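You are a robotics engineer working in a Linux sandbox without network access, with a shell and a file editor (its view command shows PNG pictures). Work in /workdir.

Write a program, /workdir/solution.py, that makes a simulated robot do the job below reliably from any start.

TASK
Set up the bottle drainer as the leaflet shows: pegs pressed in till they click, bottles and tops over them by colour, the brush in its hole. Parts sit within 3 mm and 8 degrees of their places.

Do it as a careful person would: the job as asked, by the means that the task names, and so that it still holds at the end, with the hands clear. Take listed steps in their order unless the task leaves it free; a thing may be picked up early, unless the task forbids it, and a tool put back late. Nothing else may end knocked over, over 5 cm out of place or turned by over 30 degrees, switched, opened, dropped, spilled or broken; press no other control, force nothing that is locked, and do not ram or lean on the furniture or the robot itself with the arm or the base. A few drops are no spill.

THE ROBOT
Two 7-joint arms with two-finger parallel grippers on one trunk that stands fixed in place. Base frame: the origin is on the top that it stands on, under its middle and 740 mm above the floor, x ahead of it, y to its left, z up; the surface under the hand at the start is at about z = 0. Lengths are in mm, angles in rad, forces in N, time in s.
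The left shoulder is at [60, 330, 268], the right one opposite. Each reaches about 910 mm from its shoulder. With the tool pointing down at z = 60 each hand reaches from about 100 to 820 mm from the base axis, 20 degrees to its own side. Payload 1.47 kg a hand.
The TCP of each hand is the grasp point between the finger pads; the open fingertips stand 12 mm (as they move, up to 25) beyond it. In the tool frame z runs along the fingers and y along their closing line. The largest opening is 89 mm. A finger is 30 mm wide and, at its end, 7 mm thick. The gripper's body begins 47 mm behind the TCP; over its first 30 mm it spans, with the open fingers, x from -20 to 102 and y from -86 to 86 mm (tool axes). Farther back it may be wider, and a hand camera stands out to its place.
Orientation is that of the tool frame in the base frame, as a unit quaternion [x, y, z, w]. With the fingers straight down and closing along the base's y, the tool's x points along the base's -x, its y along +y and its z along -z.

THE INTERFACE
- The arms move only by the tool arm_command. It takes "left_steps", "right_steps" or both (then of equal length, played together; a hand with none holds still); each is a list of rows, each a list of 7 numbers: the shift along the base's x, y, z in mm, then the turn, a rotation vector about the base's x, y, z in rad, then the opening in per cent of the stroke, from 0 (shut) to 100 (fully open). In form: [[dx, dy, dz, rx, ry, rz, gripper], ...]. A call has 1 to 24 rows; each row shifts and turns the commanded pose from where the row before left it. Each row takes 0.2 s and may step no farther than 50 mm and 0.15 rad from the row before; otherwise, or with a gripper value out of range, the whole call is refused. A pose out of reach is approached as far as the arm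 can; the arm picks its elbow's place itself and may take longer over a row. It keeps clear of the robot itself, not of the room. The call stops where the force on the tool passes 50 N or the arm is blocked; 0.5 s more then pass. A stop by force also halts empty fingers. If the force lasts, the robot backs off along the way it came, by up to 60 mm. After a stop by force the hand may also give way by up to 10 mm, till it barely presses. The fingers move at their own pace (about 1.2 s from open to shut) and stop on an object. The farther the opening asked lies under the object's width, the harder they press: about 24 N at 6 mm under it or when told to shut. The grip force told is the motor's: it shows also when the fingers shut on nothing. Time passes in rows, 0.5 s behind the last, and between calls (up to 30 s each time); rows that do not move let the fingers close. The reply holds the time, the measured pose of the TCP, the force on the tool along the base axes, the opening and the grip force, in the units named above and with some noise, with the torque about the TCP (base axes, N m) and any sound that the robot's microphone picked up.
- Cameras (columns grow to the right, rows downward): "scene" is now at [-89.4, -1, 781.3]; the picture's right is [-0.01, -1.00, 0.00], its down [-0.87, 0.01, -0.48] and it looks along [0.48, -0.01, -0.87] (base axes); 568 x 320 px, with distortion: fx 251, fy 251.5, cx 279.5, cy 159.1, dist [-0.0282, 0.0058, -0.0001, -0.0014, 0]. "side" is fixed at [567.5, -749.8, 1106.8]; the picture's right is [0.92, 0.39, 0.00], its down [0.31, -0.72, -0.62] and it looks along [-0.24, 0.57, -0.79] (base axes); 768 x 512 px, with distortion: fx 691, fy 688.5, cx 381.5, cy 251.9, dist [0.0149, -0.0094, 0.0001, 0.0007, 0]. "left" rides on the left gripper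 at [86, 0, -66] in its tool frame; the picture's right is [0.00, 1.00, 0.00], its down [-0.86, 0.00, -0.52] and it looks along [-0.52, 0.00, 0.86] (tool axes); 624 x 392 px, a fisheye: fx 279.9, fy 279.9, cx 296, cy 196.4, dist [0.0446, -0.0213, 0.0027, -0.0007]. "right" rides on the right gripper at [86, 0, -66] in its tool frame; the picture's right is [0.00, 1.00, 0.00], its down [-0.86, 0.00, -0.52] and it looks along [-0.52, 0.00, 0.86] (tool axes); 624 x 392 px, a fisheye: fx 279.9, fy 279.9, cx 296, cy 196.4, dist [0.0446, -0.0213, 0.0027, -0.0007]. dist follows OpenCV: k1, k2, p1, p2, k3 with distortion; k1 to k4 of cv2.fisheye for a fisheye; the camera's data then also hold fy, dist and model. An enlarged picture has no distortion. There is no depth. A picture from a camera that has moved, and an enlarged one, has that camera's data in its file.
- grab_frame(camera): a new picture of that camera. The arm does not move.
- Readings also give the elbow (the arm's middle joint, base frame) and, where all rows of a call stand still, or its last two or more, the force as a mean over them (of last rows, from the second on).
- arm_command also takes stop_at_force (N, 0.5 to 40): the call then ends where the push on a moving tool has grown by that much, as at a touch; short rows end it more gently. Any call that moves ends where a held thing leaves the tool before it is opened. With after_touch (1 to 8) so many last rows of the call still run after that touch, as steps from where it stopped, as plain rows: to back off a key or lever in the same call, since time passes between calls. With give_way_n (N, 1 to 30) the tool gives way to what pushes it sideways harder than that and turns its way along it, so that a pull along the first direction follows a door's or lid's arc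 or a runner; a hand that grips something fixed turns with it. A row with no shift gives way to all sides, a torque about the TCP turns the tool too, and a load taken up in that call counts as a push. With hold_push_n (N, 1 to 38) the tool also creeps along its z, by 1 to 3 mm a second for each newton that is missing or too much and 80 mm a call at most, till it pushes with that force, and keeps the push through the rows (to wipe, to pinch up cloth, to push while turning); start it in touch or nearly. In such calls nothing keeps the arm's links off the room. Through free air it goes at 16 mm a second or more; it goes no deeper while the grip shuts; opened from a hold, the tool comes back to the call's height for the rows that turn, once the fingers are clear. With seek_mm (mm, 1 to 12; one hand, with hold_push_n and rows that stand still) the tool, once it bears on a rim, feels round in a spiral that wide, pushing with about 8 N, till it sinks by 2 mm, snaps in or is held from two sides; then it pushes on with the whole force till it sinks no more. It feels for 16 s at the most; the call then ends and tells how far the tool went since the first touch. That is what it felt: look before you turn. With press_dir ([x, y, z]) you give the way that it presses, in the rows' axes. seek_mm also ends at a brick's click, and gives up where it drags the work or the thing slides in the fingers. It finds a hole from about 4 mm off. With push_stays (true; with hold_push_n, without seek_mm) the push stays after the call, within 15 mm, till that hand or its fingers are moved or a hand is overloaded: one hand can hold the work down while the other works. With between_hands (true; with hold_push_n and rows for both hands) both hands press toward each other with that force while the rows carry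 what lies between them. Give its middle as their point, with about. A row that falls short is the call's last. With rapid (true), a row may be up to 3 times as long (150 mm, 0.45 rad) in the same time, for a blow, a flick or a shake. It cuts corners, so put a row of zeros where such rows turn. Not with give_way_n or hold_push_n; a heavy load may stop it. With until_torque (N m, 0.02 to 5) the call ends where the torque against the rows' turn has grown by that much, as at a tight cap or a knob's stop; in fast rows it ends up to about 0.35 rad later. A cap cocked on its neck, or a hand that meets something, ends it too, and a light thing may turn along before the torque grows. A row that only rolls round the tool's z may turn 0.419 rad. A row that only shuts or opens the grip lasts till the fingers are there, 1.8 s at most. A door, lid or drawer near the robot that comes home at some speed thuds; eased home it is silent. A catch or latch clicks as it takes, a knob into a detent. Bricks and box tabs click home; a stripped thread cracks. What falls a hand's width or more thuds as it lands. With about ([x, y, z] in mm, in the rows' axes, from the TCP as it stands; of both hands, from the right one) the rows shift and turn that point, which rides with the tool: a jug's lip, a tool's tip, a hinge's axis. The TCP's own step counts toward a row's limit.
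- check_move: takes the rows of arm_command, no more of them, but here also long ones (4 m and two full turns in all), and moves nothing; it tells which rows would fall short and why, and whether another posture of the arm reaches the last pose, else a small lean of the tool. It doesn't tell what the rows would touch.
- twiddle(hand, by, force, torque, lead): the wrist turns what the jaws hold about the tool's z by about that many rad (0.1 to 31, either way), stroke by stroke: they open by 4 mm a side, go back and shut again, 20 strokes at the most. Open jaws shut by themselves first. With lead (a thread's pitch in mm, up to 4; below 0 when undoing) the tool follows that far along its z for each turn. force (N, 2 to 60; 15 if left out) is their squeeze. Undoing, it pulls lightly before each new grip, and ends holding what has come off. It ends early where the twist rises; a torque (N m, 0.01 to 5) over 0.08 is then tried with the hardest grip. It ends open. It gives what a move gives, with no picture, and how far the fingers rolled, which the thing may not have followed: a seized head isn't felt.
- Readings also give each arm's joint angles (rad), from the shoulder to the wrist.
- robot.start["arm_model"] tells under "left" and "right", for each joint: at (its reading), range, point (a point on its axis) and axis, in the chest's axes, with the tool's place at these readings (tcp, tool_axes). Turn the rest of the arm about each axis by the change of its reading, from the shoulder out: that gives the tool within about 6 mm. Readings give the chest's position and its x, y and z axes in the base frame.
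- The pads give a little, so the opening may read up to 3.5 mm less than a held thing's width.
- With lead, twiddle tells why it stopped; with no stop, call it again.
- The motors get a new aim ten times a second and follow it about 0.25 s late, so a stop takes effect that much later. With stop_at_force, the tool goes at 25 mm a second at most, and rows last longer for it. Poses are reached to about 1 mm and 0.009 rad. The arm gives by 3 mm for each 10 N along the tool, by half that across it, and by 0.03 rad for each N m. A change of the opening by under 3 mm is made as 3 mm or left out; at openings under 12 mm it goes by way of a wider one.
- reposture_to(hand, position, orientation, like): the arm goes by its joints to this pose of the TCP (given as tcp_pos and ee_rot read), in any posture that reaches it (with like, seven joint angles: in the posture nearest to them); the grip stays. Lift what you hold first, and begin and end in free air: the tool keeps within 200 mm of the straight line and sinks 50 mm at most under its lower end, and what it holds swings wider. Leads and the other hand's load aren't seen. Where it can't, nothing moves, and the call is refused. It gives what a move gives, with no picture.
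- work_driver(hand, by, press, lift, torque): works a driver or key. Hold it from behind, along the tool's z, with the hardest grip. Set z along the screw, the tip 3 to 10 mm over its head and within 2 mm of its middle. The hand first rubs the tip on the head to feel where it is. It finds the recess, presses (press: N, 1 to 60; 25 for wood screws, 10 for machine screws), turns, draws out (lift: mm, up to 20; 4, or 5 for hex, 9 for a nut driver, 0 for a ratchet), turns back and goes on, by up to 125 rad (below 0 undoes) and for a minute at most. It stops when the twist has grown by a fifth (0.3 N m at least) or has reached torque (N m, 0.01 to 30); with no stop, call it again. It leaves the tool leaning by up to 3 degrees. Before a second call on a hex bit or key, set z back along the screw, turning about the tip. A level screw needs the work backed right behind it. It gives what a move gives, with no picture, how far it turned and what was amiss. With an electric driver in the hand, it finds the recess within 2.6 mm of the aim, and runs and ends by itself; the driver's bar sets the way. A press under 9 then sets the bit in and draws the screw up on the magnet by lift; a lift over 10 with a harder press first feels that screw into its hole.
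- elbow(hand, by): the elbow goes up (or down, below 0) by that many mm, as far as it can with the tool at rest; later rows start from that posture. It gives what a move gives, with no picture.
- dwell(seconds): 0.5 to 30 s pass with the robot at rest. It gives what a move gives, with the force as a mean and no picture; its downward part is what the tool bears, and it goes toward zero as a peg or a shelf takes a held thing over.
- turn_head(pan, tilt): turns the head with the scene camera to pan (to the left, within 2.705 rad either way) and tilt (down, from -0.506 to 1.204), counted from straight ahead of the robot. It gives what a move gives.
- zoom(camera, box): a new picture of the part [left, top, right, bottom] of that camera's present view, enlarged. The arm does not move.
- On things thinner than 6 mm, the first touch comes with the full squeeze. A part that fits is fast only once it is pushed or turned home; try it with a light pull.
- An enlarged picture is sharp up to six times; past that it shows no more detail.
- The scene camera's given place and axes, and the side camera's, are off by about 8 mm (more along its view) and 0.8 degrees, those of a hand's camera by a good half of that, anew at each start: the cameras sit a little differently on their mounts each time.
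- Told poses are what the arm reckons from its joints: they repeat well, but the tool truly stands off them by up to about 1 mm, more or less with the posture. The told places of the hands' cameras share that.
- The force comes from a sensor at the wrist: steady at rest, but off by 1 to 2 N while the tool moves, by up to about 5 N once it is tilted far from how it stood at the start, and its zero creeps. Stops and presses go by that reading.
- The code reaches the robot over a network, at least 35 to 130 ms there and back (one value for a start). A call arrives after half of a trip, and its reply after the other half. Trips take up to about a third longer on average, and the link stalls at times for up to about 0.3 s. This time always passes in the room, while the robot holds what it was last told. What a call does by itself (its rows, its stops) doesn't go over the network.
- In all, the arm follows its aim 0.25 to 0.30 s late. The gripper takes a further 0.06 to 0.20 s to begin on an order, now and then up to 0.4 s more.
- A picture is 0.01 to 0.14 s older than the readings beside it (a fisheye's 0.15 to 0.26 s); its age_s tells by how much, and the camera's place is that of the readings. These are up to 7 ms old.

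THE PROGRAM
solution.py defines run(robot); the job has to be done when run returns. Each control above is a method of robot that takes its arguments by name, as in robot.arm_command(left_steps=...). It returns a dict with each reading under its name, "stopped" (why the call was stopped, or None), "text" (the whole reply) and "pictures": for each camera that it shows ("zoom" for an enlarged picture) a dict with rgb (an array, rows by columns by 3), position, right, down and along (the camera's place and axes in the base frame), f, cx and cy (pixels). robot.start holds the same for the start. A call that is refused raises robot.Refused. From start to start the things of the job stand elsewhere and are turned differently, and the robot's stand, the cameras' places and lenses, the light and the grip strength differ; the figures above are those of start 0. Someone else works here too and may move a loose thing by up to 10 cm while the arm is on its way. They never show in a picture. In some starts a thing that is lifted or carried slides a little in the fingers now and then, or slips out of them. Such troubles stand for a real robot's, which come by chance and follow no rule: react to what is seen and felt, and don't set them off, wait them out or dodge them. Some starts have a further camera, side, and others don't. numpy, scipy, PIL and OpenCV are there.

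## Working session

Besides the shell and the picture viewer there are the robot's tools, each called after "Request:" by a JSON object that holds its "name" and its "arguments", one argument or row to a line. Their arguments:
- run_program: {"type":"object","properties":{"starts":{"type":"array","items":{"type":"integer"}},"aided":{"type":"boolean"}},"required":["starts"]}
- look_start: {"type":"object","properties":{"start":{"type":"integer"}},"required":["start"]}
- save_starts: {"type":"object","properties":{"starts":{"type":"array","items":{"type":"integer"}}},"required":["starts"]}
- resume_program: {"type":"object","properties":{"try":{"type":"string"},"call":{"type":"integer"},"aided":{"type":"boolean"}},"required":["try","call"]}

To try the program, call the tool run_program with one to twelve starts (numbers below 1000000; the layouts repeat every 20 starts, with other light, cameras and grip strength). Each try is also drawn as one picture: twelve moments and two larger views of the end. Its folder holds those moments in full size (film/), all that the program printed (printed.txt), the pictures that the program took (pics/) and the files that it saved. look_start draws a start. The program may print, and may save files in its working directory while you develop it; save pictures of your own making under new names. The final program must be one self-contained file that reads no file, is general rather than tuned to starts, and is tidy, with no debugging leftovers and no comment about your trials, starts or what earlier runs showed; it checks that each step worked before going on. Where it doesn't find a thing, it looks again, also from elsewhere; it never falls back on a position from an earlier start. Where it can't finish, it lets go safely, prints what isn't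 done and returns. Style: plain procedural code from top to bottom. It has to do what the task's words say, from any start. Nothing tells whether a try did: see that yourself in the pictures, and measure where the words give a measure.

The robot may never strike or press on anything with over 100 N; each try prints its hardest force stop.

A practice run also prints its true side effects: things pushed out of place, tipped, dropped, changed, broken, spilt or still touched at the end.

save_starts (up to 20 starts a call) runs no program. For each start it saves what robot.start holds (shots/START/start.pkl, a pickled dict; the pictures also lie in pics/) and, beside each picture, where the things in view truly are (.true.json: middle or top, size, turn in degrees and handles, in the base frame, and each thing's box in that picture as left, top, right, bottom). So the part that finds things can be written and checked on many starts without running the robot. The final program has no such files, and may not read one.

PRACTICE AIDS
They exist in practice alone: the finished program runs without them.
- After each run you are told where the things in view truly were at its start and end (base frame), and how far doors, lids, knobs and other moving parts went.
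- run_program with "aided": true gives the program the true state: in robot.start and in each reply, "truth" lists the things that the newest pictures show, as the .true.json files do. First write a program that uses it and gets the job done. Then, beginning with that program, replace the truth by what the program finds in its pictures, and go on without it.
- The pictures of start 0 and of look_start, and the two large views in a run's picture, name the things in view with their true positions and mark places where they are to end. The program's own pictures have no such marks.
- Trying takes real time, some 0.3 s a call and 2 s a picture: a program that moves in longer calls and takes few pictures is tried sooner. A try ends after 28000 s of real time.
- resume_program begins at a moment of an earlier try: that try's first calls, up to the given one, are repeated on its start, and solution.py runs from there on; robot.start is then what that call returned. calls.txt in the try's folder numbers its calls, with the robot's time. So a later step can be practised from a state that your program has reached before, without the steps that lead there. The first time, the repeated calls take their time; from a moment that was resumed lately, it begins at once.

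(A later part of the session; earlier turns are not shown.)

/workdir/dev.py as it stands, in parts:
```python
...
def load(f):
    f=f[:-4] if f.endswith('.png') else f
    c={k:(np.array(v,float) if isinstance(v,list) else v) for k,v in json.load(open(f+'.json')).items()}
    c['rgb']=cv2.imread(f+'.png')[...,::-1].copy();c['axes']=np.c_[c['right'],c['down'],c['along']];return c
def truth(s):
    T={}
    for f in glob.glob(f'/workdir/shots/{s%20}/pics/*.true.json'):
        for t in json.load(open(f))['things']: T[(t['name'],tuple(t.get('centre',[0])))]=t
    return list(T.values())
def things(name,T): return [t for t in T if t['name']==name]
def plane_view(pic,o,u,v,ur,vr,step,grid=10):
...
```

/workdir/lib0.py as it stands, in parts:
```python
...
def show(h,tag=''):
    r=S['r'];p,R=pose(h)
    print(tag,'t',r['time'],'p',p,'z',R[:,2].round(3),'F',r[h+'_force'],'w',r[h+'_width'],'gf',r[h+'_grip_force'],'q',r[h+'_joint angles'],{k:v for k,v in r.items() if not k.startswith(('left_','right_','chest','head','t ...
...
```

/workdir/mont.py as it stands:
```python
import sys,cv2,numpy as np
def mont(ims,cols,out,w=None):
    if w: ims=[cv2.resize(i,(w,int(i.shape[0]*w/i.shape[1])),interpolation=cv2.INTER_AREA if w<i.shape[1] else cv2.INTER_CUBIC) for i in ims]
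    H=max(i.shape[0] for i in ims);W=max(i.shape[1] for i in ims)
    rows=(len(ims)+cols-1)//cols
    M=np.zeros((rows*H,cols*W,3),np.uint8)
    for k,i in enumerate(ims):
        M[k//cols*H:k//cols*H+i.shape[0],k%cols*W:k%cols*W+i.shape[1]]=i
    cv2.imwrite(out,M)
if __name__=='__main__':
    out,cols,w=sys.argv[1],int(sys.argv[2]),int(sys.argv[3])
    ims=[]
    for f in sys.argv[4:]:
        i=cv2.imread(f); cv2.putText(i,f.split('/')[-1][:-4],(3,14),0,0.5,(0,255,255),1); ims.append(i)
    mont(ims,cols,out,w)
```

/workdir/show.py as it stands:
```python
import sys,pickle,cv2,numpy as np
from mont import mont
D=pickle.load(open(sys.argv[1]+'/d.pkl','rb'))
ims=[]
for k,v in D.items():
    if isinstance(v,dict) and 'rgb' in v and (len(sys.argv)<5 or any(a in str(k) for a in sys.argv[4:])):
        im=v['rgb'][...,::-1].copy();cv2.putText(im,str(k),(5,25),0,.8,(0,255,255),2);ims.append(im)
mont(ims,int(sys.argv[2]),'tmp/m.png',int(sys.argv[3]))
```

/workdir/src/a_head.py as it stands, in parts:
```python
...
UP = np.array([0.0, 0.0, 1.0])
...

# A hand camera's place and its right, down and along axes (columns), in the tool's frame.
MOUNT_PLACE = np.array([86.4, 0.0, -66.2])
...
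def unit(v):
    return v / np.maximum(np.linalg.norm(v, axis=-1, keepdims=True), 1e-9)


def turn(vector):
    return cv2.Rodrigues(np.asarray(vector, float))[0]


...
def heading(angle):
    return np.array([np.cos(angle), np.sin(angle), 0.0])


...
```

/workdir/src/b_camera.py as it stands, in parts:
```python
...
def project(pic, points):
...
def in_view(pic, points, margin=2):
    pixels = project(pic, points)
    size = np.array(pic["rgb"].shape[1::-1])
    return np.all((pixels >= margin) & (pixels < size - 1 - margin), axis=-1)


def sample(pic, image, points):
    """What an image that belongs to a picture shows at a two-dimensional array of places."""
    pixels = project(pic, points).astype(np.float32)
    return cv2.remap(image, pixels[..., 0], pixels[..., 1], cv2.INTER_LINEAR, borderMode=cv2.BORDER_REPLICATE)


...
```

Request:
{"name": "run_program", "arguments": {
  "starts": [1003,1005,1009,1013,1015,1019],
  "aided": true
}}

```text
start 1003: the program ran to its end; ended at 110 s after 103 calls; force stops 0; side effects: none; picture: runs/013_start1003/film.png
truly, at the start (base frame, mm): drainer base middle [288.0, 90.0, 14.0], turned -94.0 degrees; pink baby bottle middle [357.0, -258.0, 57.0], turned -84.0 degrees; pink bottle top middle [436.0, -161.0, 30.0], turned -84.0 degrees; green baby bottle middle [445.0, -249.0, 57.0], turned -84.0 degrees; green bottle top middle [261.0, -179.0, 30.0], turned -84.0 degrees; blue baby bottle middle [101.0, -231.0, 53.0], turned 35.0 degrees; blue bottle top middle [348.0, -170.0, 30.0], turned -84.0 degrees; teat brush middle [435.0, 380.0, 79.0], turned -90.0 degrees; long peg middle [350.0, 435.0, 54.0], turned -90.0 degrees; long peg middle [350.0, 380.0, 54.0], turned -90.0 degrees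; long peg middle [350.0, 325.0, 54.0], turned -90.0 degrees; short peg middle [307.0, 431.0, 11.0], turned -110.0 degrees; short peg middle [223.0, 363.0, 11.0], turned -42.0 degrees; short peg middle [260.0, 325.0, 24.0], turned -90.0 degrees; drainer leaflet middle [615.0, 85.0, 133.0], turned -90.0 degrees; grey tray middle [340.0, 380.0, 13.0], turned -90.0 degrees
truly, at the end (base frame, mm): drainer base middle [288.0, 90.0, 14.0], turned -94.0 degrees; pink baby bottle middle [357.0, -258.0, 57.0], turned -84.0 degrees; pink bottle top middle [436.0, -161.0, 30.0], turned -84.0 degrees; green baby bottle middle [445.0, -249.0, 57.0], turned -84.0 degrees; green bottle top middle [261.0, -179.0, 30.0], turned -84.0 degrees; blue baby bottle middle [101.0, -231.0, 53.0], turned 35.0 degrees; blue bottle top middle [348.0, -170.0, 30.0], turned -84.0 degrees; teat brush middle [435.0, 380.0, 79.0], turned -90.0 degrees; long peg middle [350.0, 435.0, 54.0], turned -90.0 degrees; long peg middle [350.0, 380.0, 54.0], turned -90.0 degrees; long peg middle [350.0, 325.0, 54.0], turned -90.0 degrees; short peg middle [307.0, 431.0, 11.0], turned -110.0 degrees; short peg middle [223.0, 363.0, 11.0], turned -42.0 degrees; short peg middle [260.0, 325.0, 24.0], turned -90.0 degrees; glass brush middle [350.0, -685.0, 99.0], turned -90.0 degrees; steel beaker middle [265.0, -685.0, 57.0], turned -90.0 degrees
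left 27 0.1
right 26 0.05

start 1005: the program ran to its end; ended at 108 s after 95 calls; force stops 0; side effects: none; picture: runs/013_start1005/film.png
truly, at the start (base frame, mm): drainer base middle [278.0, 177.0, 14.0], turned -13.0 degrees; pink baby bottle middle [291.0, -194.0, 57.0], turned -94.0 degrees; pink bottle top middle [385.0, -112.0, 30.0], turned -94.0 degrees; green baby bottle middle [379.0, -200.0, 57.0], turned -94.0 degrees; green bottle top middle [219.0, -87.0, 30.0], turned 139.0 degrees; blue baby bottle middle [32.0, -196.0, 53.0], turned -178.0 degrees; blue bottle top middle [297.0, -106.0, 30.0], turned -94.0 degrees; teat brush middle [383.0, 426.0, 79.0], turned -87.0 degrees; long peg middle [295.0, 476.0, 54.0], turned -87.0 degrees; long peg middle [298.0, 421.0, 54.0], turned -87.0 degrees; long peg middle [301.0, 366.0, 54.0], turned -87.0 degrees; short peg middle [170.0, 482.0, 11.0], turned 169.0 degrees; short peg middle [208.0, 416.0, 24.0], turned -87.0 degrees; short peg middle [211.0, 361.0, 24.0], turned -87.0 degrees; orange t-shirt middle [108.0, 864.0, 32.0], its own corners (two of the hem, then the upper outer ends) [[21.0, 856.0, 2.0], [94.0, 869.0, 1.0], [154.0, 766.0, 1.0], [50.0, 940.0, 1.0]], the middle of its top edge [196.0, 841.0, 2.0], 21% lying open; drainer leaflet middle [562.0, 147.0, 133.0], turned -89.0 degrees
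truly, at the end (base frame, mm): drainer base middle [278.0, 177.0, 14.0], turned -13.0 degrees; pink baby bottle middle [291.0, -194.0, 57.0], turned -94.0 degrees; pink bottle top middle [385.0, -112.0, 30.0], turned -94.0 degrees; green baby bottle middle [379.0, -200.0, 57.0], turned -94.0 degrees; green bottle top middle [219.0, -87.0, 30.0], turned 139.0 degrees; blue baby bottle middle [32.0, -196.0, 53.0], turned -178.0 degrees; blue bottle top middle [297.0, -106.0, 30.0], turned -94.0 degrees; teat brush middle [383.0, 426.0, 79.0], turned -87.0 degrees; long peg middle [295.0, 476.0, 54.0], turned -87.0 degrees; long peg middle [298.0, 421.0, 54.0], turned -87.0 degrees; long peg middle [301.0, 366.0, 54.0], turned -87.0 degrees; short peg middle [170.0, 482.0, 11.0], turned 169.0 degrees; short peg middle [208.0, 416.0, 24.0], turned -87.0 degrees; short peg middle [211.0, 361.0, 24.0], turned -87.0 degrees; glass brush middle [300.0, -635.0, 99.0], turned -90.0 degrees; steel beaker middle [215.0, -635.0, 57.0], turned -90.0 degrees
left 28 0.1
right 28 0.1

start 1009: the program ran to its end; ended at 113 s after 103 calls; force stops 0; side effects: none; picture: runs/013_start1009/film.png
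truly, at the start (base frame, mm): drainer base middle [262.0, 77.0, 14.0], turned 15.0 degrees; pink baby bottle middle [303.0, -286.0, 57.0], turned -87.0 degrees; pink bottle top middle [387.0, -194.0, 30.0], turned -87.0 degrees; green baby bottle middle [391.0, -282.0, 57.0], turned -87.0 degrees; green bottle top middle [116.0, -246.0, 26.0], turned 12.0 degrees; blue baby bottle middle [195.0, -315.0, 57.0], turned -111.0 degrees; blue bottle top middle [299.0, -198.0, 30.0], turned -87.0 degrees; teat brush middle [389.0, 352.0, 79.0], turned -82.0 degrees; long peg middle [297.0, 395.0, 54.0], turned -82.0 degrees; long peg middle [305.0, 340.0, 54.0], turned -82.0 degrees; long peg middle [312.0, 286.0, 54.0], turned -82.0 degrees; short peg middle [186.0, 412.0, 11.0], turned -171.0 degrees; short peg middle [237.0, 354.0, 11.0], turned -135.0 degrees; short peg middle [223.0, 274.0, 24.0], turned -82.0 degrees; grey tray middle [295.0, 339.0, 13.0], turned -82.0 degrees; drainer leaflet middle [560.0, 24.0, 133.0], turned -90.0 degrees
truly, at the end (base frame, mm): drainer base middle [262.0, 77.0, 14.0], turned 15.0 degrees; pink baby bottle middle [303.0, -286.0, 57.0], turned -87.0 degrees; pink bottle top middle [387.0, -194.0, 30.0], turned -87.0 degrees; green baby bottle middle [391.0, -282.0, 57.0], turned -87.0 degrees; green bottle top middle [116.0, -246.0, 26.0], turned 12.0 degrees; blue baby bottle middle [195.0, -315.0, 57.0], turned -111.0 degrees; blue bottle top middle [299.0, -198.0, 30.0], turned -87.0 degrees; teat brush middle [389.0, 352.0, 79.0], turned -82.0 degrees; long peg middle [297.0, 395.0, 54.0], turned -82.0 degrees; long peg middle [305.0, 340.0, 54.0], turned -82.0 degrees; long peg middle [312.0, 286.0, 54.0], turned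 -82.0 degrees; short peg middle [186.0, 412.0, 11.0], turned -171.0 degrees; short peg middle [237.0, 354.0, 11.0], turned -135.0 degrees; short peg middle [223.0, 274.0, 24.0], turned -82.0 degrees; glass brush middle [300.0, -735.0, 99.0], turned -90.0 degrees; steel beaker middle [215.0, -735.0, 57.0], turned -90.0 degrees
left 25 0.04
right 27 0.07

start 1013: the program ran to its end; ended at 115 s after 103 calls; force stops 0; side effects: none; picture: runs/013_start1013/film.png
truly, at the start (base frame, mm): drainer base middle [315.0, -228.0, 14.0], turned -23.0 degrees; pink baby bottle middle [340.0, -554.0, 57.0], turned -90.0 degrees; pink bottle top middle [428.0, -466.0, 30.0], turned -90.0 degrees; green baby bottle middle [428.0, -554.0, 57.0], turned -90.0 degrees; green bottle top middle [227.0, -462.0, 30.0], turned -172.0 degrees; blue baby bottle middle [53.0, -523.0, 53.0], turned 32.0 degrees; blue bottle top middle [340.0, -466.0, 30.0], turned -90.0 degrees; teat brush middle [435.0, 80.0, 79.0], turned -90.0 degrees; long peg middle [350.0, 135.0, 54.0], turned -90.0 degrees; long peg middle [350.0, 80.0, 54.0], turned -90.0 degrees; long peg middle [350.0, 25.0, 54.0], turned -90.0 degrees; short peg middle [235.0, 160.0, 11.0], turned -18.0 degrees; short peg middle [220.0, 78.0, 11.0], turned -131.0 degrees; short peg middle [260.0, 25.0, 24.0], turned -90.0 degrees; drainer leaflet middle [611.0, -152.0, 133.0], turned -90.0 degrees; yellow tea towel middle [288.0, -787.0, 28.0], its own corners [[285.0, -830.0, 1.0], [256.0, -908.0, 1.0], [338.0, -792.0, 1.0], [334.0, -653.0, 1.0]], 19% lying open
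truly, at the end (base frame, mm): drainer base middle [315.0, -228.0, 14.0], turned -23.0 degrees; pink baby bottle middle [340.0, -554.0, 57.0], turned -90.0 degrees; pink bottle top middle [428.0, -466.0, 30.0], turned -90.0 degrees; green baby bottle middle [428.0, -554.0, 57.0], turned -90.0 degrees; green bottle top middle [227.0, -462.0, 30.0], turned -172.0 degrees; blue baby bottle middle [53.0, -523.0, 53.0], turned 32.0 degrees; blue bottle top middle [340.0, -466.0, 30.0], turned -90.0 degrees; teat brush middle [435.0, 80.0, 79.0], turned -90.0 degrees; long peg middle [350.0, 135.0, 54.0], turned -90.0 degrees; long peg middle [350.0, 80.0, 54.0], turned -90.0 degrees; long peg middle [350.0, 25.0, 54.0], turned -90.0 degrees; short peg middle [235.0, 160.0, 11.0], turned -18.0 degrees; short peg middle [220.0, 78.0, 11.0], turned -131.0 degrees; short peg middle [260.0, 25.0, 24.0], turned -90.0 degrees; orange t-shirt middle [159.0, 514.0, 32.0], its own corners (two of the hem, then the upper outer ends) [[71.0, 506.0, 2.0], [144.0, 519.0, 1.0], [204.0, 416.0, 1.0], [100.0, 590.0, 1.0]], the middle of its top edge [246.0, 491.0, 2.0], 21% lying open; yellow tea towel middle [288.0, -787.0, 28.0], its own corners [[285.0, -830.0, 1.0], [256.0, -908.0, 1.0], [338.0, -792.0, 1.0], [334.0, -653.0, 1.0]], 19% lying open
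left 26 0.13
right 27 0.19

start 1015: the program ran to its end; ended at 124 s after 103 calls; force stops 0; side effects: none; picture: runs/013_start1015/film.png
truly, at the start (base frame, mm): drainer base middle [298.0, 134.0, 14.0], turned 35.0 degrees; pink baby bottle middle [357.0, -201.0, 57.0], turned -91.0 degrees; pink bottle top middle [446.0, -115.0, 30.0], turned -91.0 degrees; green baby bottle middle [445.0, -203.0, 57.0], turned -91.0 degrees; green bottle top middle [64.0, -129.0, 26.0], turned -55.0 degrees; blue baby bottle middle [277.0, -184.0, 57.0], turned -81.0 degrees; blue bottle top middle [358.0, -113.0, 30.0], turned -91.0 degrees; teat brush middle [443.0, 442.0, 79.0], turned -85.0 degrees; long peg middle [353.0, 489.0, 54.0], turned -85.0 degrees; long peg middle [358.0, 435.0, 54.0], turned -85.0 degrees; long peg middle [363.0, 380.0, 54.0], turned -85.0 degrees; short peg middle [298.0, 516.0, 11.0], turned 7.0 degrees; short peg middle [291.0, 442.0, 11.0], turned -102.0 degrees; short peg middle [274.0, 372.0, 24.0], turned -85.0 degrees; drainer leaflet middle [615.0, 135.0, 133.0], turned -90.0 degrees; orange t-shirt middle [159.0, 864.0, 32.0], its own corners (two of the hem, then the upper outer ends) [[71.0, 856.0, 2.0], [144.0, 869.0, 1.0], [204.0, 766.0, 1.0], [100.0, 940.0, 1.0]], the middle of its top edge [246.0, 841.0, 2.0], 21% lying open
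truly, at the end (base frame, mm): drainer base middle [298.0, 134.0, 14.0], turned 35.0 degrees; pink baby bottle middle [357.0, -201.0, 57.0], turned -91.0 degrees; pink bottle top middle [446.0, -115.0, 30.0], turned -91.0 degrees; green baby bottle middle [445.0, -203.0, 57.0], turned -91.0 degrees; green bottle top middle [64.0, -129.0, 26.0], turned -55.0 degrees; blue baby bottle middle [277.0, -184.0, 57.0], turned -81.0 degrees; blue bottle top middle [358.0, -113.0, 30.0], turned -91.0 degrees; teat brush middle [443.0, 442.0, 79.0], turned -85.0 degrees; long peg middle [353.0, 489.0, 54.0], turned -85.0 degrees; long peg middle [358.0, 435.0, 54.0], turned -85.0 degrees; long peg middle [363.0, 380.0, 54.0], turned -85.0 degrees; short peg middle [298.0, 516.0, 11.0], turned 7.0 degrees; short peg middle [291.0, 442.0, 11.0], turned -102.0 degrees; short peg middle [274.0, 372.0, 24.0], turned -85.0 degrees; glass brush middle [350.0, -635.0, 99.0], turned -90.0 degrees; steel beaker middle [265.0, -635.0, 57.0], turned -90.0 degrees
left 25 0.17
right 27 0.07

start 1019: the program ran to its end; ended at 112 s after 103 calls; force stops 0; side effects: none; picture: runs/013_start1019/film.png
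truly, at the start (base frame, mm): drainer base middle [249.0, 32.0, 14.0], turned 42.0 degrees; pink baby bottle middle [290.0, -304.0, 57.0], turned -90.0 degrees; pink bottle top middle [378.0, -216.0, 30.0], turned -90.0 degrees; green baby bottle middle [378.0, -304.0, 57.0], turned -90.0 degrees; green bottle top middle [58.0, -226.0, 26.0], turned -87.0 degrees; blue baby bottle middle [206.0, -333.0, 57.0], turned -141.0 degrees; blue bottle top middle [290.0, -216.0, 30.0], turned -90.0 degrees; teat brush middle [385.0, 337.0, 79.0], turned -92.0 degrees; long peg middle [302.0, 395.0, 54.0], turned -92.0 degrees; long peg middle [300.0, 340.0, 54.0], turned -92.0 degrees; long peg middle [298.0, 286.0, 54.0], turned -92.0 degrees; short peg middle [217.0, 380.0, 11.0], turned 168.0 degrees; short peg middle [181.0, 319.0, 11.0], turned -163.0 degrees; short peg middle [208.0, 289.0, 24.0], turned -92.0 degrees; drainer leaflet middle [555.0, 2.0, 133.0], turned -90.0 degrees; cream tray middle [290.0, -260.0, 6.0], turned -90.0 degrees
truly, at the end (base frame, mm): drainer base middle [249.0, 32.0, 14.0], turned 42.0 degrees; pink baby bottle middle [290.0, -304.0, 57.0], turned -90.0 degrees; pink bottle top middle [378.0, -216.0, 30.0], turned -90.0 degrees; green baby bottle middle [378.0, -304.0, 57.0], turned -90.0 degrees; green bottle top middle [58.0, -226.0, 26.0], turned -87.0 degrees; blue baby bottle middle [206.0, -333.0, 57.0], turned -141.0 degrees; blue bottle top middle [290.0, -216.0, 30.0], turned -90.0 degrees; teat brush middle [385.0, 337.0, 79.0], turned -92.0 degrees; long peg middle [302.0, 395.0, 54.0], turned -92.0 degrees; long peg middle [300.0, 340.0, 54.0], turned -92.0 degrees; long peg middle [298.0, 286.0, 54.0], turned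 -92.0 degrees; short peg middle [217.0, 380.0, 11.0], turned 168.0 degrees; short peg middle [181.0, 319.0, 11.0], turned -163.0 degrees; short peg middle [208.0, 289.0, 24.0], turned -92.0 degrees; glass brush middle [300.0, -735.0, 99.0], turned -90.0 degrees; steel beaker middle [215.0, -735.0, 57.0], turned -90.0 degrees
left 25 0.06
right 27 0.06
```

```bash
cd /workdir
python3 - <<'EOF'
s=open('/workdir/src/a_head.py').read()
s=s.replace('''# A hand camera's place''','''# Profiles as (height over the foot, radius).
PEG_FOOT = [(0, 0), (0, 3.9), (1.1, 5), (14, 5), (14, 6.5), (14.5, 7)]
PROFILES = {
    "long peg": PEG_FOOT + [(92, 7), (94.7, 6.5), (97, 5), (98.5, 2.7), (99, 0)],
    "short peg": PEG_FOOT + [(33, 7), (35.7, 6.5), (38, 5), (39.5, 2.7), (40, 0)],
    "bottle": [(0, 0), (0, 18), (14, 18), (24, 25.3), (102, 25.3), (106, 22), (106, 0)],
    "top": [(0, 0), (0, 21), (15, 21), (16, 20), (16, 15), (22, 15), (30, 12.5), (36, 6.5), (41, 5.3), (47, 5.3),
            (50, 3), (51, 0)],
    "brush": [(0, 0), (0, 7), (83, 7), (95, 5), (97, 15), (150, 15), (150, 0)]}
PROFILES = {kind: np.array(profile, float) for kind, profile in PROFILES.items()}

# A hand camera's place''')
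open('/workdir/src/a_head.py','w').write(s)
EOF
cat > src/d_fit.py <<'EOF'
# ---------------------------------------------------------------- fitting outlines to edges

def tones(pic):
    """Brightness, red over green and green over blue, all as logarithms."""
    if "tones" not in pic:
        smooth = cv2.GaussianBlur(pic["rgb"].astype(np.float32), (0, 0), 1.0)
        pic["tones"] = np.log(smooth + 8) @ np.array([[0.3, 1, 0], [0.5, -1, 1], [0.2, 0, -1]], np.float32)
    return pic["tones"]


def edge_map(pic, blur=0):
    """Edges as vectors at twice the angle of their normal; a clear edge has a length of about one."""
    if ("edges", blur) not in pic:
        image = tones(pic) * np.array([1, 3, 2], np.float32)
        image[..., 1:] = cv2.GaussianBlur(image[..., 1:], (0, 0), 0.8)
        gx, gy = cv2.Scharr(image, -1, 1, 0) / 32, cv2.Scharr(image, -1, 0, 1) / 32
        field = np.dstack([(gx * gx - gy * gy).sum(2), 2 * (gx * gy).sum(2)])
        field = cv2.GaussianBlur(field, (0, 0), 0.6)
        strength = np.linalg.norm(field, axis=2)
        floor = 4 * np.median(strength) + 5e-5
        field /= (cv2.dilate(strength, np.ones((7, 7), np.uint8)) + floor)[..., None]
        if blur:
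            field = cv2.GaussianBlur(field, (0, 0), blur) * np.hypot(1, blur / 1.2)
        pic["edges", blur] = field.astype(np.float32)
    return pic["edges", blur]


def edge_response(pic, points, across, places, blur=0):
    """How well edges that face along `across` at points are met at each point's row of places."""
    normal = unit(project(pic, points + across) - project(pic, points))
    doubled = np.c_[normal[:, 0] ** 2 - normal[:, 1] ** 2, 2 * normal[:, 0] * normal[:, 1]]
    return np.einsum("ijk,ik->ij", sample(pic, edge_map(pic, blur), places), doubled)


def length(kind):
    return PROFILES[kind][-1, 0]


def radius_at(kind, height):
    return np.interp(height, *PROFILES[kind].T, left=-1, right=-1)


def part_outline(part, eye):
    """Points of a part's silhouette as seen from eye, and the silhouette's direction at each."""
    kind, foot, axis = part["kind"], part["foot"], part["axis"]
    profile = PROFILES[kind]
    rise = (eye - foot) @ axis
    front = unit(eye - foot - rise * axis + 1e-6)
    side, distance = np.cross(axis, front), (eye - foot) @ front
    run = np.diff(profile, axis=0)
    limits = (run[:, 0] * profile[1:, 1] - run[:, 1] * (profile[1:, 0] - rise)) / (run[:, 0] * distance + 1e-6)
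    rows = []
    for start, step, limit, onward in zip(profile, run, limits, [*limits[1:], limits[-1]]):
        count = round(np.hypot(*step) / 2.5)
        if abs(limit) < 1:
            rows += [(*(start + step * (i + 0.5) / count), way * np.arccos(limit), *step, 0)
                     for i in range(count) for way in (-1, 1)]
        low, high = np.sort(np.arccos(np.clip([limit, onward], -1, 1)))
        count = round((high - low) * (start + step)[1] / 2)
        rows += [(*(start + step), way * (low + (high - low) * (i + 0.5) / count), 0, 0, 1)
                 for i in range(count) for way in (-1, 1)]
    height, radius, angle, climb, widen, circle = np.array(rows).T[..., None]
    outward = np.cos(angle) * front + np.sin(angle) * side
    points = foot + height * axis + radius * outward
    ahead = points[:, None] + unit(eye - points)[:, None] * np.geomspace(1.5, 60, 14)[:, None] - foot
    level = ahead @ axis
    hidden = np.linalg.norm(ahead - level[..., None] * axis, axis=2) < radius_at(kind, level) - 0.4
    keep = ~hidden.any(1)
    return points[keep], (climb * axis + widen * outward + circle * np.cross(axis, outward))[keep]


def visible_outline(pic, thing):
    """The points of an outline that a picture can show, with the unit vectors across the outline."""
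    points, directions = part_outline(thing, pic["position"])
    keep = in_view(pic, points)
    return points[keep], unit(np.cross(points - pic["position"], directions))[keep]


def moved(thing, twist, pivot):
    spin = turn(twist[3:])
    return dict(thing, foot=pivot + spin @ (thing["foot"] - pivot) + twist[:3], axis=spin @ thing["axis"])


def settle(pics, thing, freedom, reach=6.0):
    """Fit a thing's outline to the edges in pictures.

    The rows of freedom are the twists that it may make, each as large as is plausible.
    The result's score is the share of its outline that lies on edges, in the worst picture.
    """
    pivot, amounts, fitted = thing["foot"] + thing["axis"] * length(thing["kind"]) / 2, np.zeros(len(freedom)), thing
    for spread in np.r_[np.geomspace(reach / 2, 0.4, 7), 0.4, 0.4]:
        matrix, pull, scores = np.eye(len(freedom)), -amounts, []
        for pic in pics:
            points, across = visible_outline(pic, fitted)
            if len(points) < 8:
                scores.append(0.0)
                continue
            pixel = np.linalg.norm(points - pic["position"], axis=1).mean() / pic["f"]
            width = max(spread, 0.9 * pixel)
            offsets = np.linspace(-2.5, 2.5, 21 + 2 * int(width / pixel)) * width
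            found = edge_response(pic, points, across, points[:, None] + offsets[:, None] * across[:, None])
            weights = np.maximum(found, 0) ** 3 * np.exp(-0.5 * (offsets / width) ** 2)
            gap = weights @ offsets / (weights.sum(1) + 1e-9)
            trust = weights.max(1) / (weights.max(1) + 0.05) / (4 * width ** 2)
            slope = np.c_[across, np.cross(points - pivot - (amounts @ freedom)[:3], across)] @ freedom.T
            matrix, pull = matrix + slope.T @ (slope * trust[:, None]), pull + slope.T @ (trust * gap) * 1.3
            scores.append(np.clip(found[:, abs(offsets) < 1.6 * width].max(1), 0, 0.7).mean() / 0.7)
        amounts = amounts + np.linalg.solve(matrix, pull)
        fitted = moved(thing, amounts @ freedom, pivot)
    return dict(fitted, score=min(scores))


EOF
cat >> dev.py <<'EOF'
KIND={'long peg':'long peg','short peg':'short peg','teat brush':'brush'}
def kind_of(n): return KIND.get(n) or ('bottle' if 'baby' in n else 'top' if 'bottle top' in n else None)
def true_part(t,h=0):
    k=kind_of(t['name']);a=UP if t['tilt']<45 else heading(h);c=np.array(t['centre'],float)
    if t['tilt']<45:c[2]=t['foot_top_z'][0]+length(k)/2
    return dict(kind=k,colour=t['name'].split()[0] if k in('bottle','top') else None,foot=c-a*length(k)/2,axis=a)
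def draw(pic,things_,scale=1,crop=None):
    im=cv2.resize(pic['rgb'][...,::-1],None,fx=scale,fy=scale,interpolation=cv2.INTER_CUBIC);al=[]
    for t in things_:
        px=(project(pic,visible_outline(pic,t)[0])+.5)*scale-.5;al.append(px)
        for u in px:cv2.circle(im,tuple((u*16).astype(int).tolist()),20,(255,255,0),-1,cv2.LINE_AA,4)
    if crop:
        al=np.vstack(al);c=(al.min(0)+al.max(0))/2;r=int((al.max(0)-al.min(0)).max()/2+crop);im=cv2.getRectSubPix(im,(2*r,2*r),tuple(c.tolist()))
    return im
def data(pat='01[23]_*'):
    for f in sorted(glob.glob(f'/workdir/runs/{pat}/d.pkl')):yield f.split('/')[-2],pickle.load(open(f,'rb'))
EOF
cat > t1.py <<'EOF'
from dev import *
import time
ims=[]
for name,D in data():
    for k in D:
        if k[0]!='near':continue
        t=D[('t',)+k[1:]];pics=[D[('far',)+k[1:]],D[k]];t0=time.time()
        F=np.diag([5,5,3,.02,.02,.3 if t['tilt']>45 else 0])
        c=[true_part(t,h) for h in (np.arange(0,6.28,.26) if t['tilt']>45 else [0])]
        r=sorted([settle(pics,p,F,4) for p in c],key=lambda p:-p['score']);p=r[0]
        print(name[-2:],t['name'][:14].ljust(14),'%.2f'%p['score'],(p['foot']+p['axis']*length(p['kind'])/2-c[0]['foot']-c[0]['axis']*length(p['kind'])/2).round(1),p['axis'].round(2),'%.2f'%max([q['score'] for q in r if q['axis']@p['axis']<0]+[0]))
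        if name[-2:] in('01','03'):ims.append(draw(pics[1],[p],2,20))
mont(ims,5,'tmp/m.png',320)
EOF
time python3 t1.py 2>&1 | tail -60
```

```text
01 short peg      0.94 [0.1 0.2 1.6] [-0.7   0.71 -0.  ] 0.69
01 long peg       0.94 [-0.7  0.3 -0.1] [-0. -0.  1.] 0.00
01 teat brush     0.45 [-0.2  0.2  1.2] [-0.01  0.    1.  ] 0.00
01 pink baby bott 0.98 [0.2 0.1 0.1] [0. 0. 1.] 0.00
01 green bottle t 0.87 [2.1 1.8 5.3] [0.01 0.02 1.  ] 0.00
01 blue baby bott 0.96 [ 0.2  1.3 -0.1] [0.01 0.   1.  ] 0.00
02 short peg      0.56 [ 0.8  0.8 -0.2] [ 0.54 -0.84 -0.  ] 0.49
02 long peg       0.94 [-0.7 -0.  -0. ] [ 0. -0.  1.] 0.00
02 teat brush     0.46 [-0.2  0.1  0.1] [-0.01  0.    1.  ] 0.00
02 pink baby bott 0.98 [-0.7 -0.7  0.8] [ 0.01 -0.    1.  ] 0.00
02 green bottle t 0.85 [1.4 2.2 3.3] [-0.01 -0.01  1.  ] 0.00
02 blue baby bott 0.88 [-0.1 -0.3 -0.2] [0.01 0.   1.  ] 0.00
03 short peg      0.71 [0.6 0.1 1.5] [0.36 0.93 0.01] 0.53
03 short peg      0.92 [-0.6 -0.2  1. ] [-0.74  0.68  0.01] 0.71
03 long peg       0.87 [-0.5 -0.2  1.3] [ 0. -0.  1.] 0.00
03 teat brush     0.47 [-0.7 -0.2  1.7] [-0.01 -0.    1.  ] 0.00
03 pink baby bott 0.98 [-0.  -0.3 -0.3] [-0.  0.  1.] 0.00
03 green bottle t 0.89 [1.2 0.3 5.3] [0.01 0.02 1.  ] 0.00
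03 blue baby bott 0.91 [ 0.6 -0.6 -0.1] [0.   0.01 1.  ] 0.00
05 short peg      0.90 [1.9 0.6 1.6] [ 0.98 -0.19  0.01] 0.70
05 long peg       0.93 [ 0.4 -0.6  0.9] [ 0. -0.  1.] 0.00
05 teat brush     0.43 [ 0.4 -0.9  0.8] [-0. -0.  1.] 0.00
05 pink baby bott 0.98 [0.7 0.1 0.5] [ 0.01 -0.    1.  ] 0.00
05 green bottle t 0.92 [1.5 2.5 7.4] [0.01 0.02 1.  ] 0.00
05 blue baby bott 0.96 [0.8 0.9 0.4] [0.   0.01 1.  ] 0.00
09 short peg      0.89 [ 1.2 -0.2  1.9] [0.99 0.15 0.01] 0.69
09 short peg      0.89 [ 0.9 -0.4  1.3] [0.71 0.7  0.  ] 0.68
09 long peg       0.93 [ 0.2 -0.7  0.2] [ 0. -0.  1.] 0.00
09 teat brush     0.48 [-0.  -0.7  1.1] [-0.01  0.    1.  ] 0.00
09 pink baby bott 0.98 [-0.1 -0.1  0.3] [ 0. -0.  1.] 0.00
09 green bottle t 0.84 [1.8 2.5 3.8] [-0.01  0.    1.  ] 0.00
09 blue baby bott 0.86 [ 0.1 -0.4  0.4] [0.01 0.   1.  ] 0.00
13 short peg      0.91 [ 0.2 -0.3  1.1] [-0.95  0.31  0.  ] 0.64
13 short peg      0.93 [0.5 0.6 0.9] [0.67 0.74 0.  ] 0.64
13 long peg       0.95 [0.7 0.6 1.3] [ 0. -0.  1.] 0.00
13 teat brush     0.44 [0.2 0.8 1.7] [-0.01  0.01  1.  ] 0.00
13 pink baby bott 0.92 [-0.4  0.2  0.2] [ 0. -0.  1.] 0.00
13 green bottle t 0.88 [ 2.  -2.   5.7] [ 0.02 -0.01  1.  ] 0.00
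13 blue baby bott 0.96 [-0.1  0.2 -0.1] [ 0. -0.  1.] 0.00
15 short peg      0.94 [ 0.1 -0.8  0.7] [-0.99 -0.13  0.  ] 0.65
15 short peg      0.79 [ 0.4 -0.9 -0.3] [0.23 0.97 0.01] 0.60
15 long peg       0.96 [0.7 0.1 0.2] [0. 0. 1.] 0.00
15 teat brush     0.44 [ 0.5 -0.1 -1. ] [0. 0. 1.] 0.00
15 pink baby bott 0.98 [-0.8  0.6  0.2] [0. 0. 1.] 0.00
15 green bottle t 0.79 [0.4 1.9 4.9] [-0.01  0.02  1.  ] 0.00
15 blue baby bott 0.97 [-0.3  0.1  0.3] [0.   0.01 1.  ] 0.00
19 short peg      0.90 [ 0.4 -0.3  0.8] [ 0.98 -0.19  0.01] 0.69
19 short peg      0.93 [-0.1 -0.   0.5] [0.96 0.28 0.  ] 0.68
19 long peg       0.93 [0.2 0.5 0.7] [0. 0. 1.] 0.00
19 teat brush     0.45 [-0.5  0.1 -1.2] [-0.  0.  1.] 0.00
19 pink baby bott 0.97 [-0.6  0.2  0.6] [ 0.01 -0.    1.  ] 0.00
19 green bottle t 0.83 [0.4 1.7 3.2] [-0.01 -0.01  1.  ] 0.00
19 blue baby bott 0.81 [-1.   0.3 -0.1] [0. 0. 1.] 0.00
real	0m9.487s
user	0m9.418s
sys	0m0.216s
```

View /workdir/tmp/m.png

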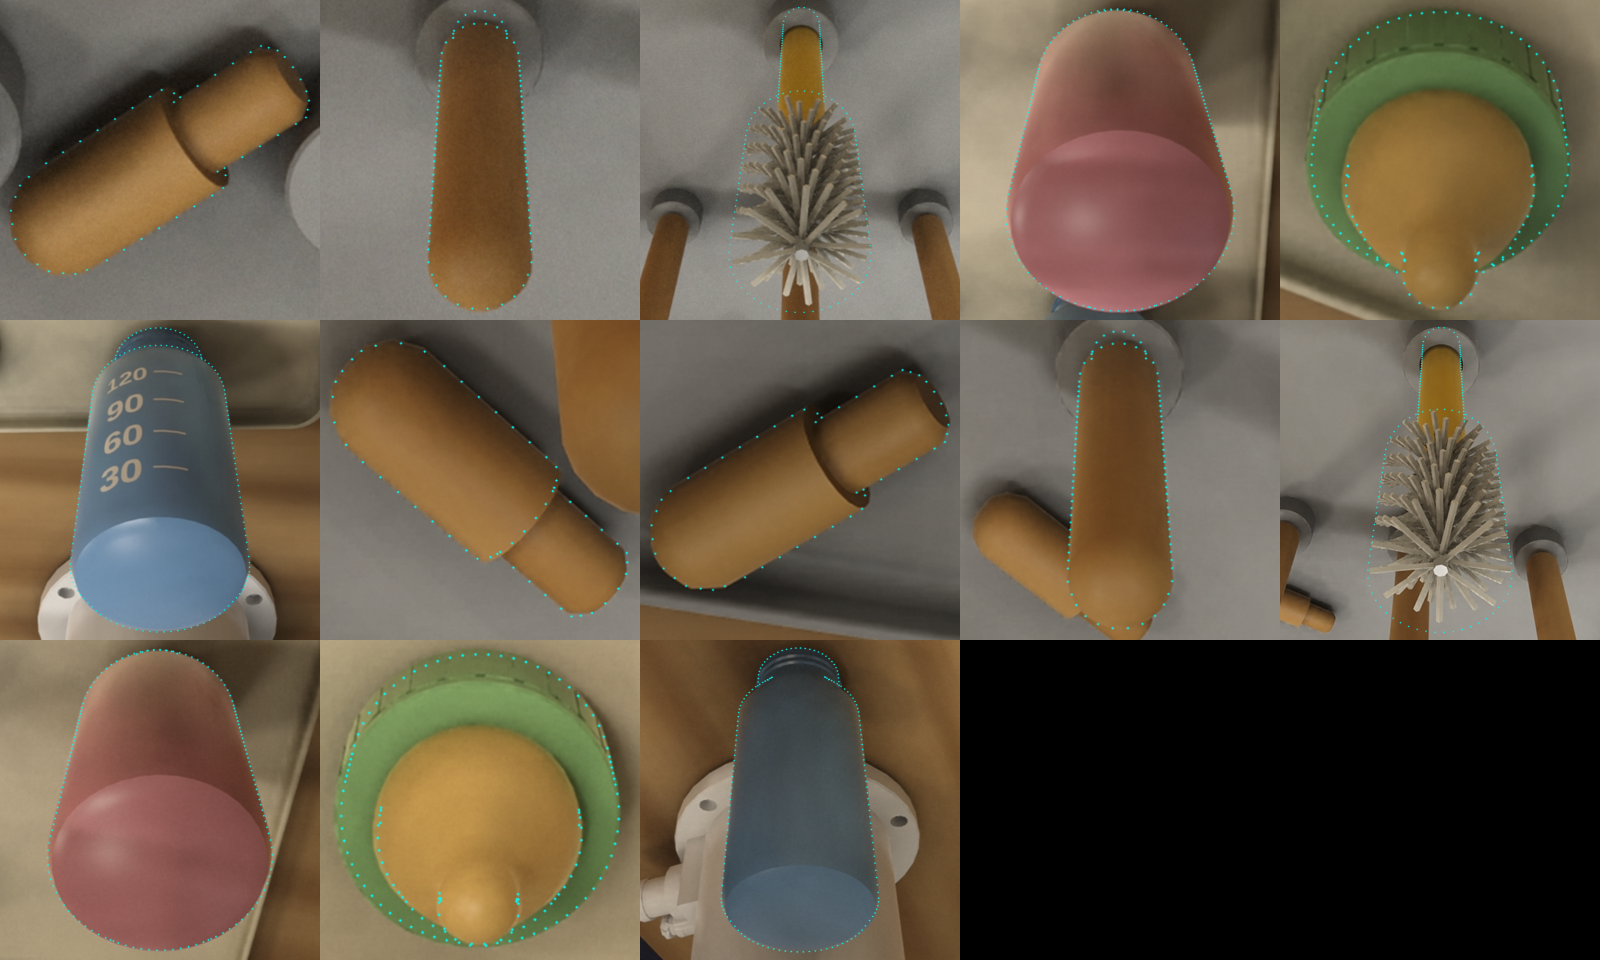

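```bash
cd /workdir && cat > t2.py <<'EOF'
from dev import *
inst={k:[] for k in PROFILES}
for name,D in data():
    for k in D:
        if k[0]!='near':continue
        t=D[('t',)+k[1:]];pics=[D[('far',)+k[1:]],D[k]];ly=t['tilt']>45
        F=np.diag([5,5,.2,.02*ly,.02*ly,.3*ly])
        c=[true_part(t,h) for h in (np.arange(0,6.28,.26) if ly else [0])]
        p=max([settle(pics,p,F,4) for p in c],key=lambda p:p['score'])
        if ly and p['score']<.75:continue
        if not ly:p=c[0]
        inst[p['kind']].append([pics,p,np.diag([.4,.4,.1,0,0,.1*ly]) if not ly else np.diag([1,1,.1,0,0,.1]),p])
D=pickle.load(open('runs/008_start0/d.pkl','rb'));T=truth(0)
for key,n in(('blue bottle top',)*2,('blue baby bottle',)*2,('brush','teat brush')):
    p=true_part(things(n,T)[0]);inst[p['kind']].append([[D[key]]*4,p,np.diag([.4,.4,.1,0,0,0]),p])
PROFILES['top']=np.array([(0,0),(0,21.5),(14.5,21.5),(15.5,20.5),(15.5,15),(20,15.3),(25,14.5),(30,12),(34,8),(38,5.5),(42,5.5),(46,5.8),(49.5,4),(51,0)])
PROFILES['bottle']=np.array([(0,0),(0,17),(13,17),(18,21.5),(25,25.3),(60,25.3),(102,25.3),(105,24),(106,21),(106,0)])
PROFILES['brush']=np.array([(0,0),(0,7),(40,7),(83,7),(95,5),(97,14),(125,15),(146,14),(150,0)],float)
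for kind in('short peg','long peg','bottle','top','brush'):
    P0=PROFILES[kind].copy()
    for it,w in enumerate((1.2,1,.8,.6,.5,.4,.4)):
        P=PROFILES[kind];n=len(P);A=np.eye(2*n)*3;b=(P0-P).ravel()*3;sc=[]
        for I in inst[kind]:
            pics,p0,F,_=I;p=I[3]=settle(pics,p0,F,2);sc.append(p['score'])
            for pic in pics:
                pts,ac=visible_outline(pic,p);rel=pts-p['foot'];h=rel@p['axis'];out=rel-h[:,None]*p['axis'];r=np.linalg.norm(out,axis=1);out=unit(out)
                off=np.linspace(-2.5,2.5,31)*w;f=edge_response(pic,pts,ac,pts[:,None]+off[:,None]*ac[:,None]);W=np.maximum(f,0)**3*np.exp(-.5*(off/w)**2)
                gap=W@off/(W.sum(1)+1e-9);tr=W.max(1)/(W.max(1)+.05)
                if kind in('long peg','brush'):tr=tr*(h>24)
                q=np.c_[h,r];d=np.diff(P,axis=0);s=np.clip(((q[:,None]-P[:-1])*d).sum(2)/(d*d).sum(1),0,1);j=np.linalg.norm(q[:,None]-P[:-1]-s[...,None]*d,axis=2).argmin(1);s=s[np.arange(len(j)),j]
                J=np.zeros((len(j),n,2));g=np.c_[ac@p['axis'],(ac*out).sum(1)];i=np.arange(len(j));J[i,j]+=g*(1-s)[:,None];J[i,j+1]+=g*s[:,None];J=J.reshape(len(j),-1)
                A+=J.T@(J*tr[:,None]);b+=J.T@(tr*gap)*1.3
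        P=P+np.linalg.solve(A,b).reshape(-1,2);P[0]=P[1,0],0;P[-1,1]=0;P[:,0]=np.maximum.accumulate(P[:,0]);PROFILES[kind]=P
    print(kind,np.round(np.mean(sc),2),P.round(1).tolist())
mont([draw(I[0][-1],[I[3]],2,20) for k in inst for I in inst[k][-2:]],5,'tmp/m.png',320)
EOF
time python3 t2.py 2>&1 | tail -60
```

```text
short peg 0.92 [[-0.3, 0.0], [-0.3, 3.7], [1.3, 4.8], [13.0, 5.2], [13.7, 6.8], [14.5, 7.0], [33.1, 7.0], [35.6, 6.6], [38.1, 5.1], [39.6, 2.8], [39.9, 0.0]]
long peg 0.91 [[0.0, 0.0], [0.0, 3.9], [1.1, 5.0], [14.0, 5.0], [14.0, 6.5], [14.5, 6.8], [92.0, 6.8], [94.8, 6.7], [97.0, 5.0], [98.5, 2.7], [99.0, 0.0]]
bottle 0.94 [[0.7, 0.0], [0.7, 17.9], [13.6, 17.5], [18.4, 21.2], [26.4, 25.5], [60.0, 25.2], [100.7, 25.2], [104.4, 24.0], [106.0, 20.7], [106.0, 0.0]]
top 0.91 [[0.3, 0.0], [0.3, 21.7], [14.5, 22.1], [16.9, 22.0], [16.9, 15.5], [20.8, 15.9], [24.8, 15.0], [30.4, 12.5], [34.2, 8.1], [38.1, 5.7], [42.0, 5.2], [46.3, 5.7], [50.0, 4.2], [51.3, 0.0]]
brush 0.48 [[0.0, 0.0], [0.0, 7.3], [40.0, 6.6], [83.0, 6.9], [96.8, 3.8], [98.7, 14.5], [125.0, 14.9], [145.4, 15.1], [149.6, 0.0]]
real	0m18.292s
user	0m17.719s
sys	0m0.748s
```

View /workdir/tmp/m.png

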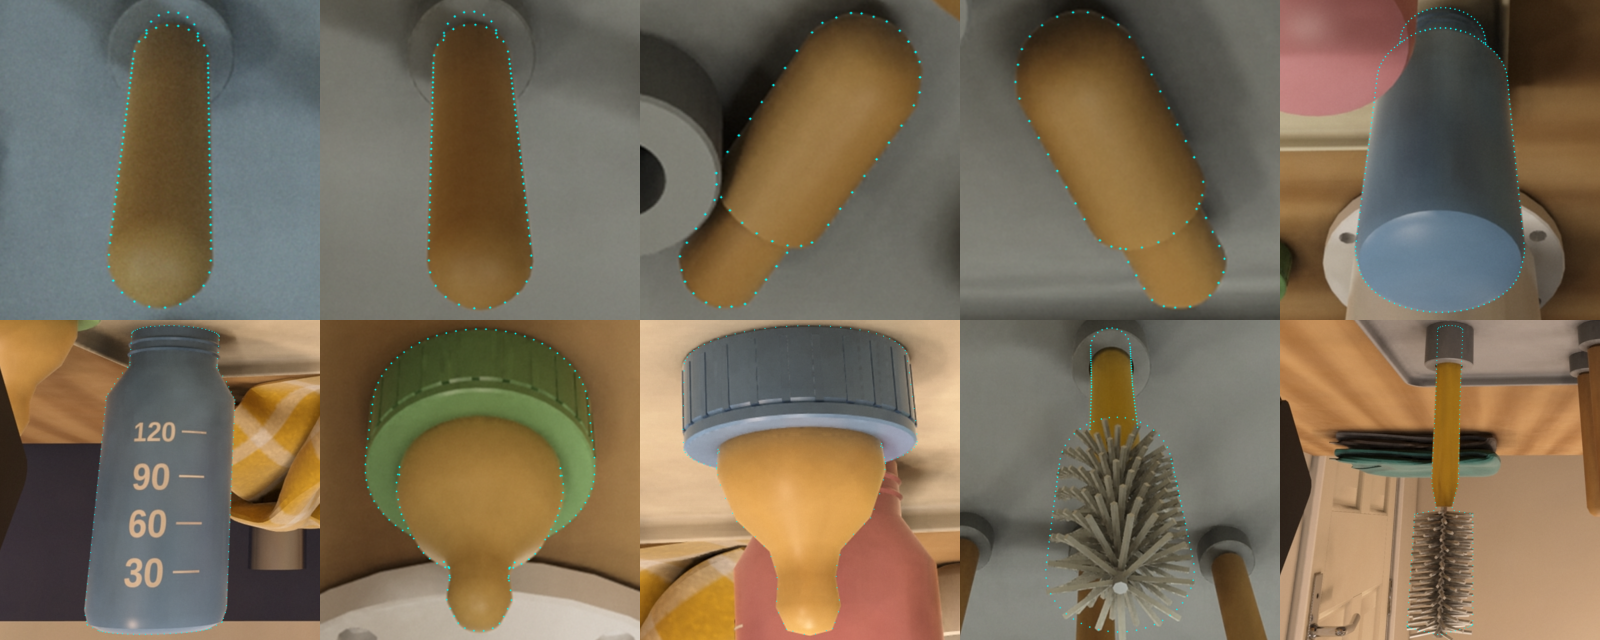

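```bash
cd /workdir && cat > t3.py <<'EOF'
from dev import *
D=pickle.load(open('runs/013_start1003/d.pkl','rb'));print([(t['name'],t['size'],t['foot_top_z']) for s in (1,3) for t in truth(s) if 'tray' in t['name']][:4])
o=np.array([340,380,0.]);u=heading(-np.pi/2);v=heading(0);ims=[]
for k,z in((('near','left',1),4),(('near','left',1),15),(('far','left',1),12)):
    ims.append(plane_view(D[k],o+[0,0,z],u,v,(-20,60) if k[0]=='near' else (30,110),(-150,-70),.15,5))
mont(ims,3,'tmp/m.png')
D=pickle.load(open('runs/012_start1001/d.pkl','rb'));o=np.array([340,330,0.])
for k,z,a,b in((('near','left',0),15,(-60,20),(-130,-50)),(('far','left',0),12,(40,120),(-150,-70)),(('far','left',0),12,(-120,-40),(-150,-70))):
    ims.append(plane_view(D[k],o+[0,0,z],u,v,a,b,.15,5))
mont(ims,3,'tmp/m.png')
EOF
python3 t3.py
```

```text
[('grey tray', [200.0, 280.0, 26.0], [0.0, 26.0]), ('grey tray', [200.0, 280.0, 26.0], [0.0, 26.0])]
```

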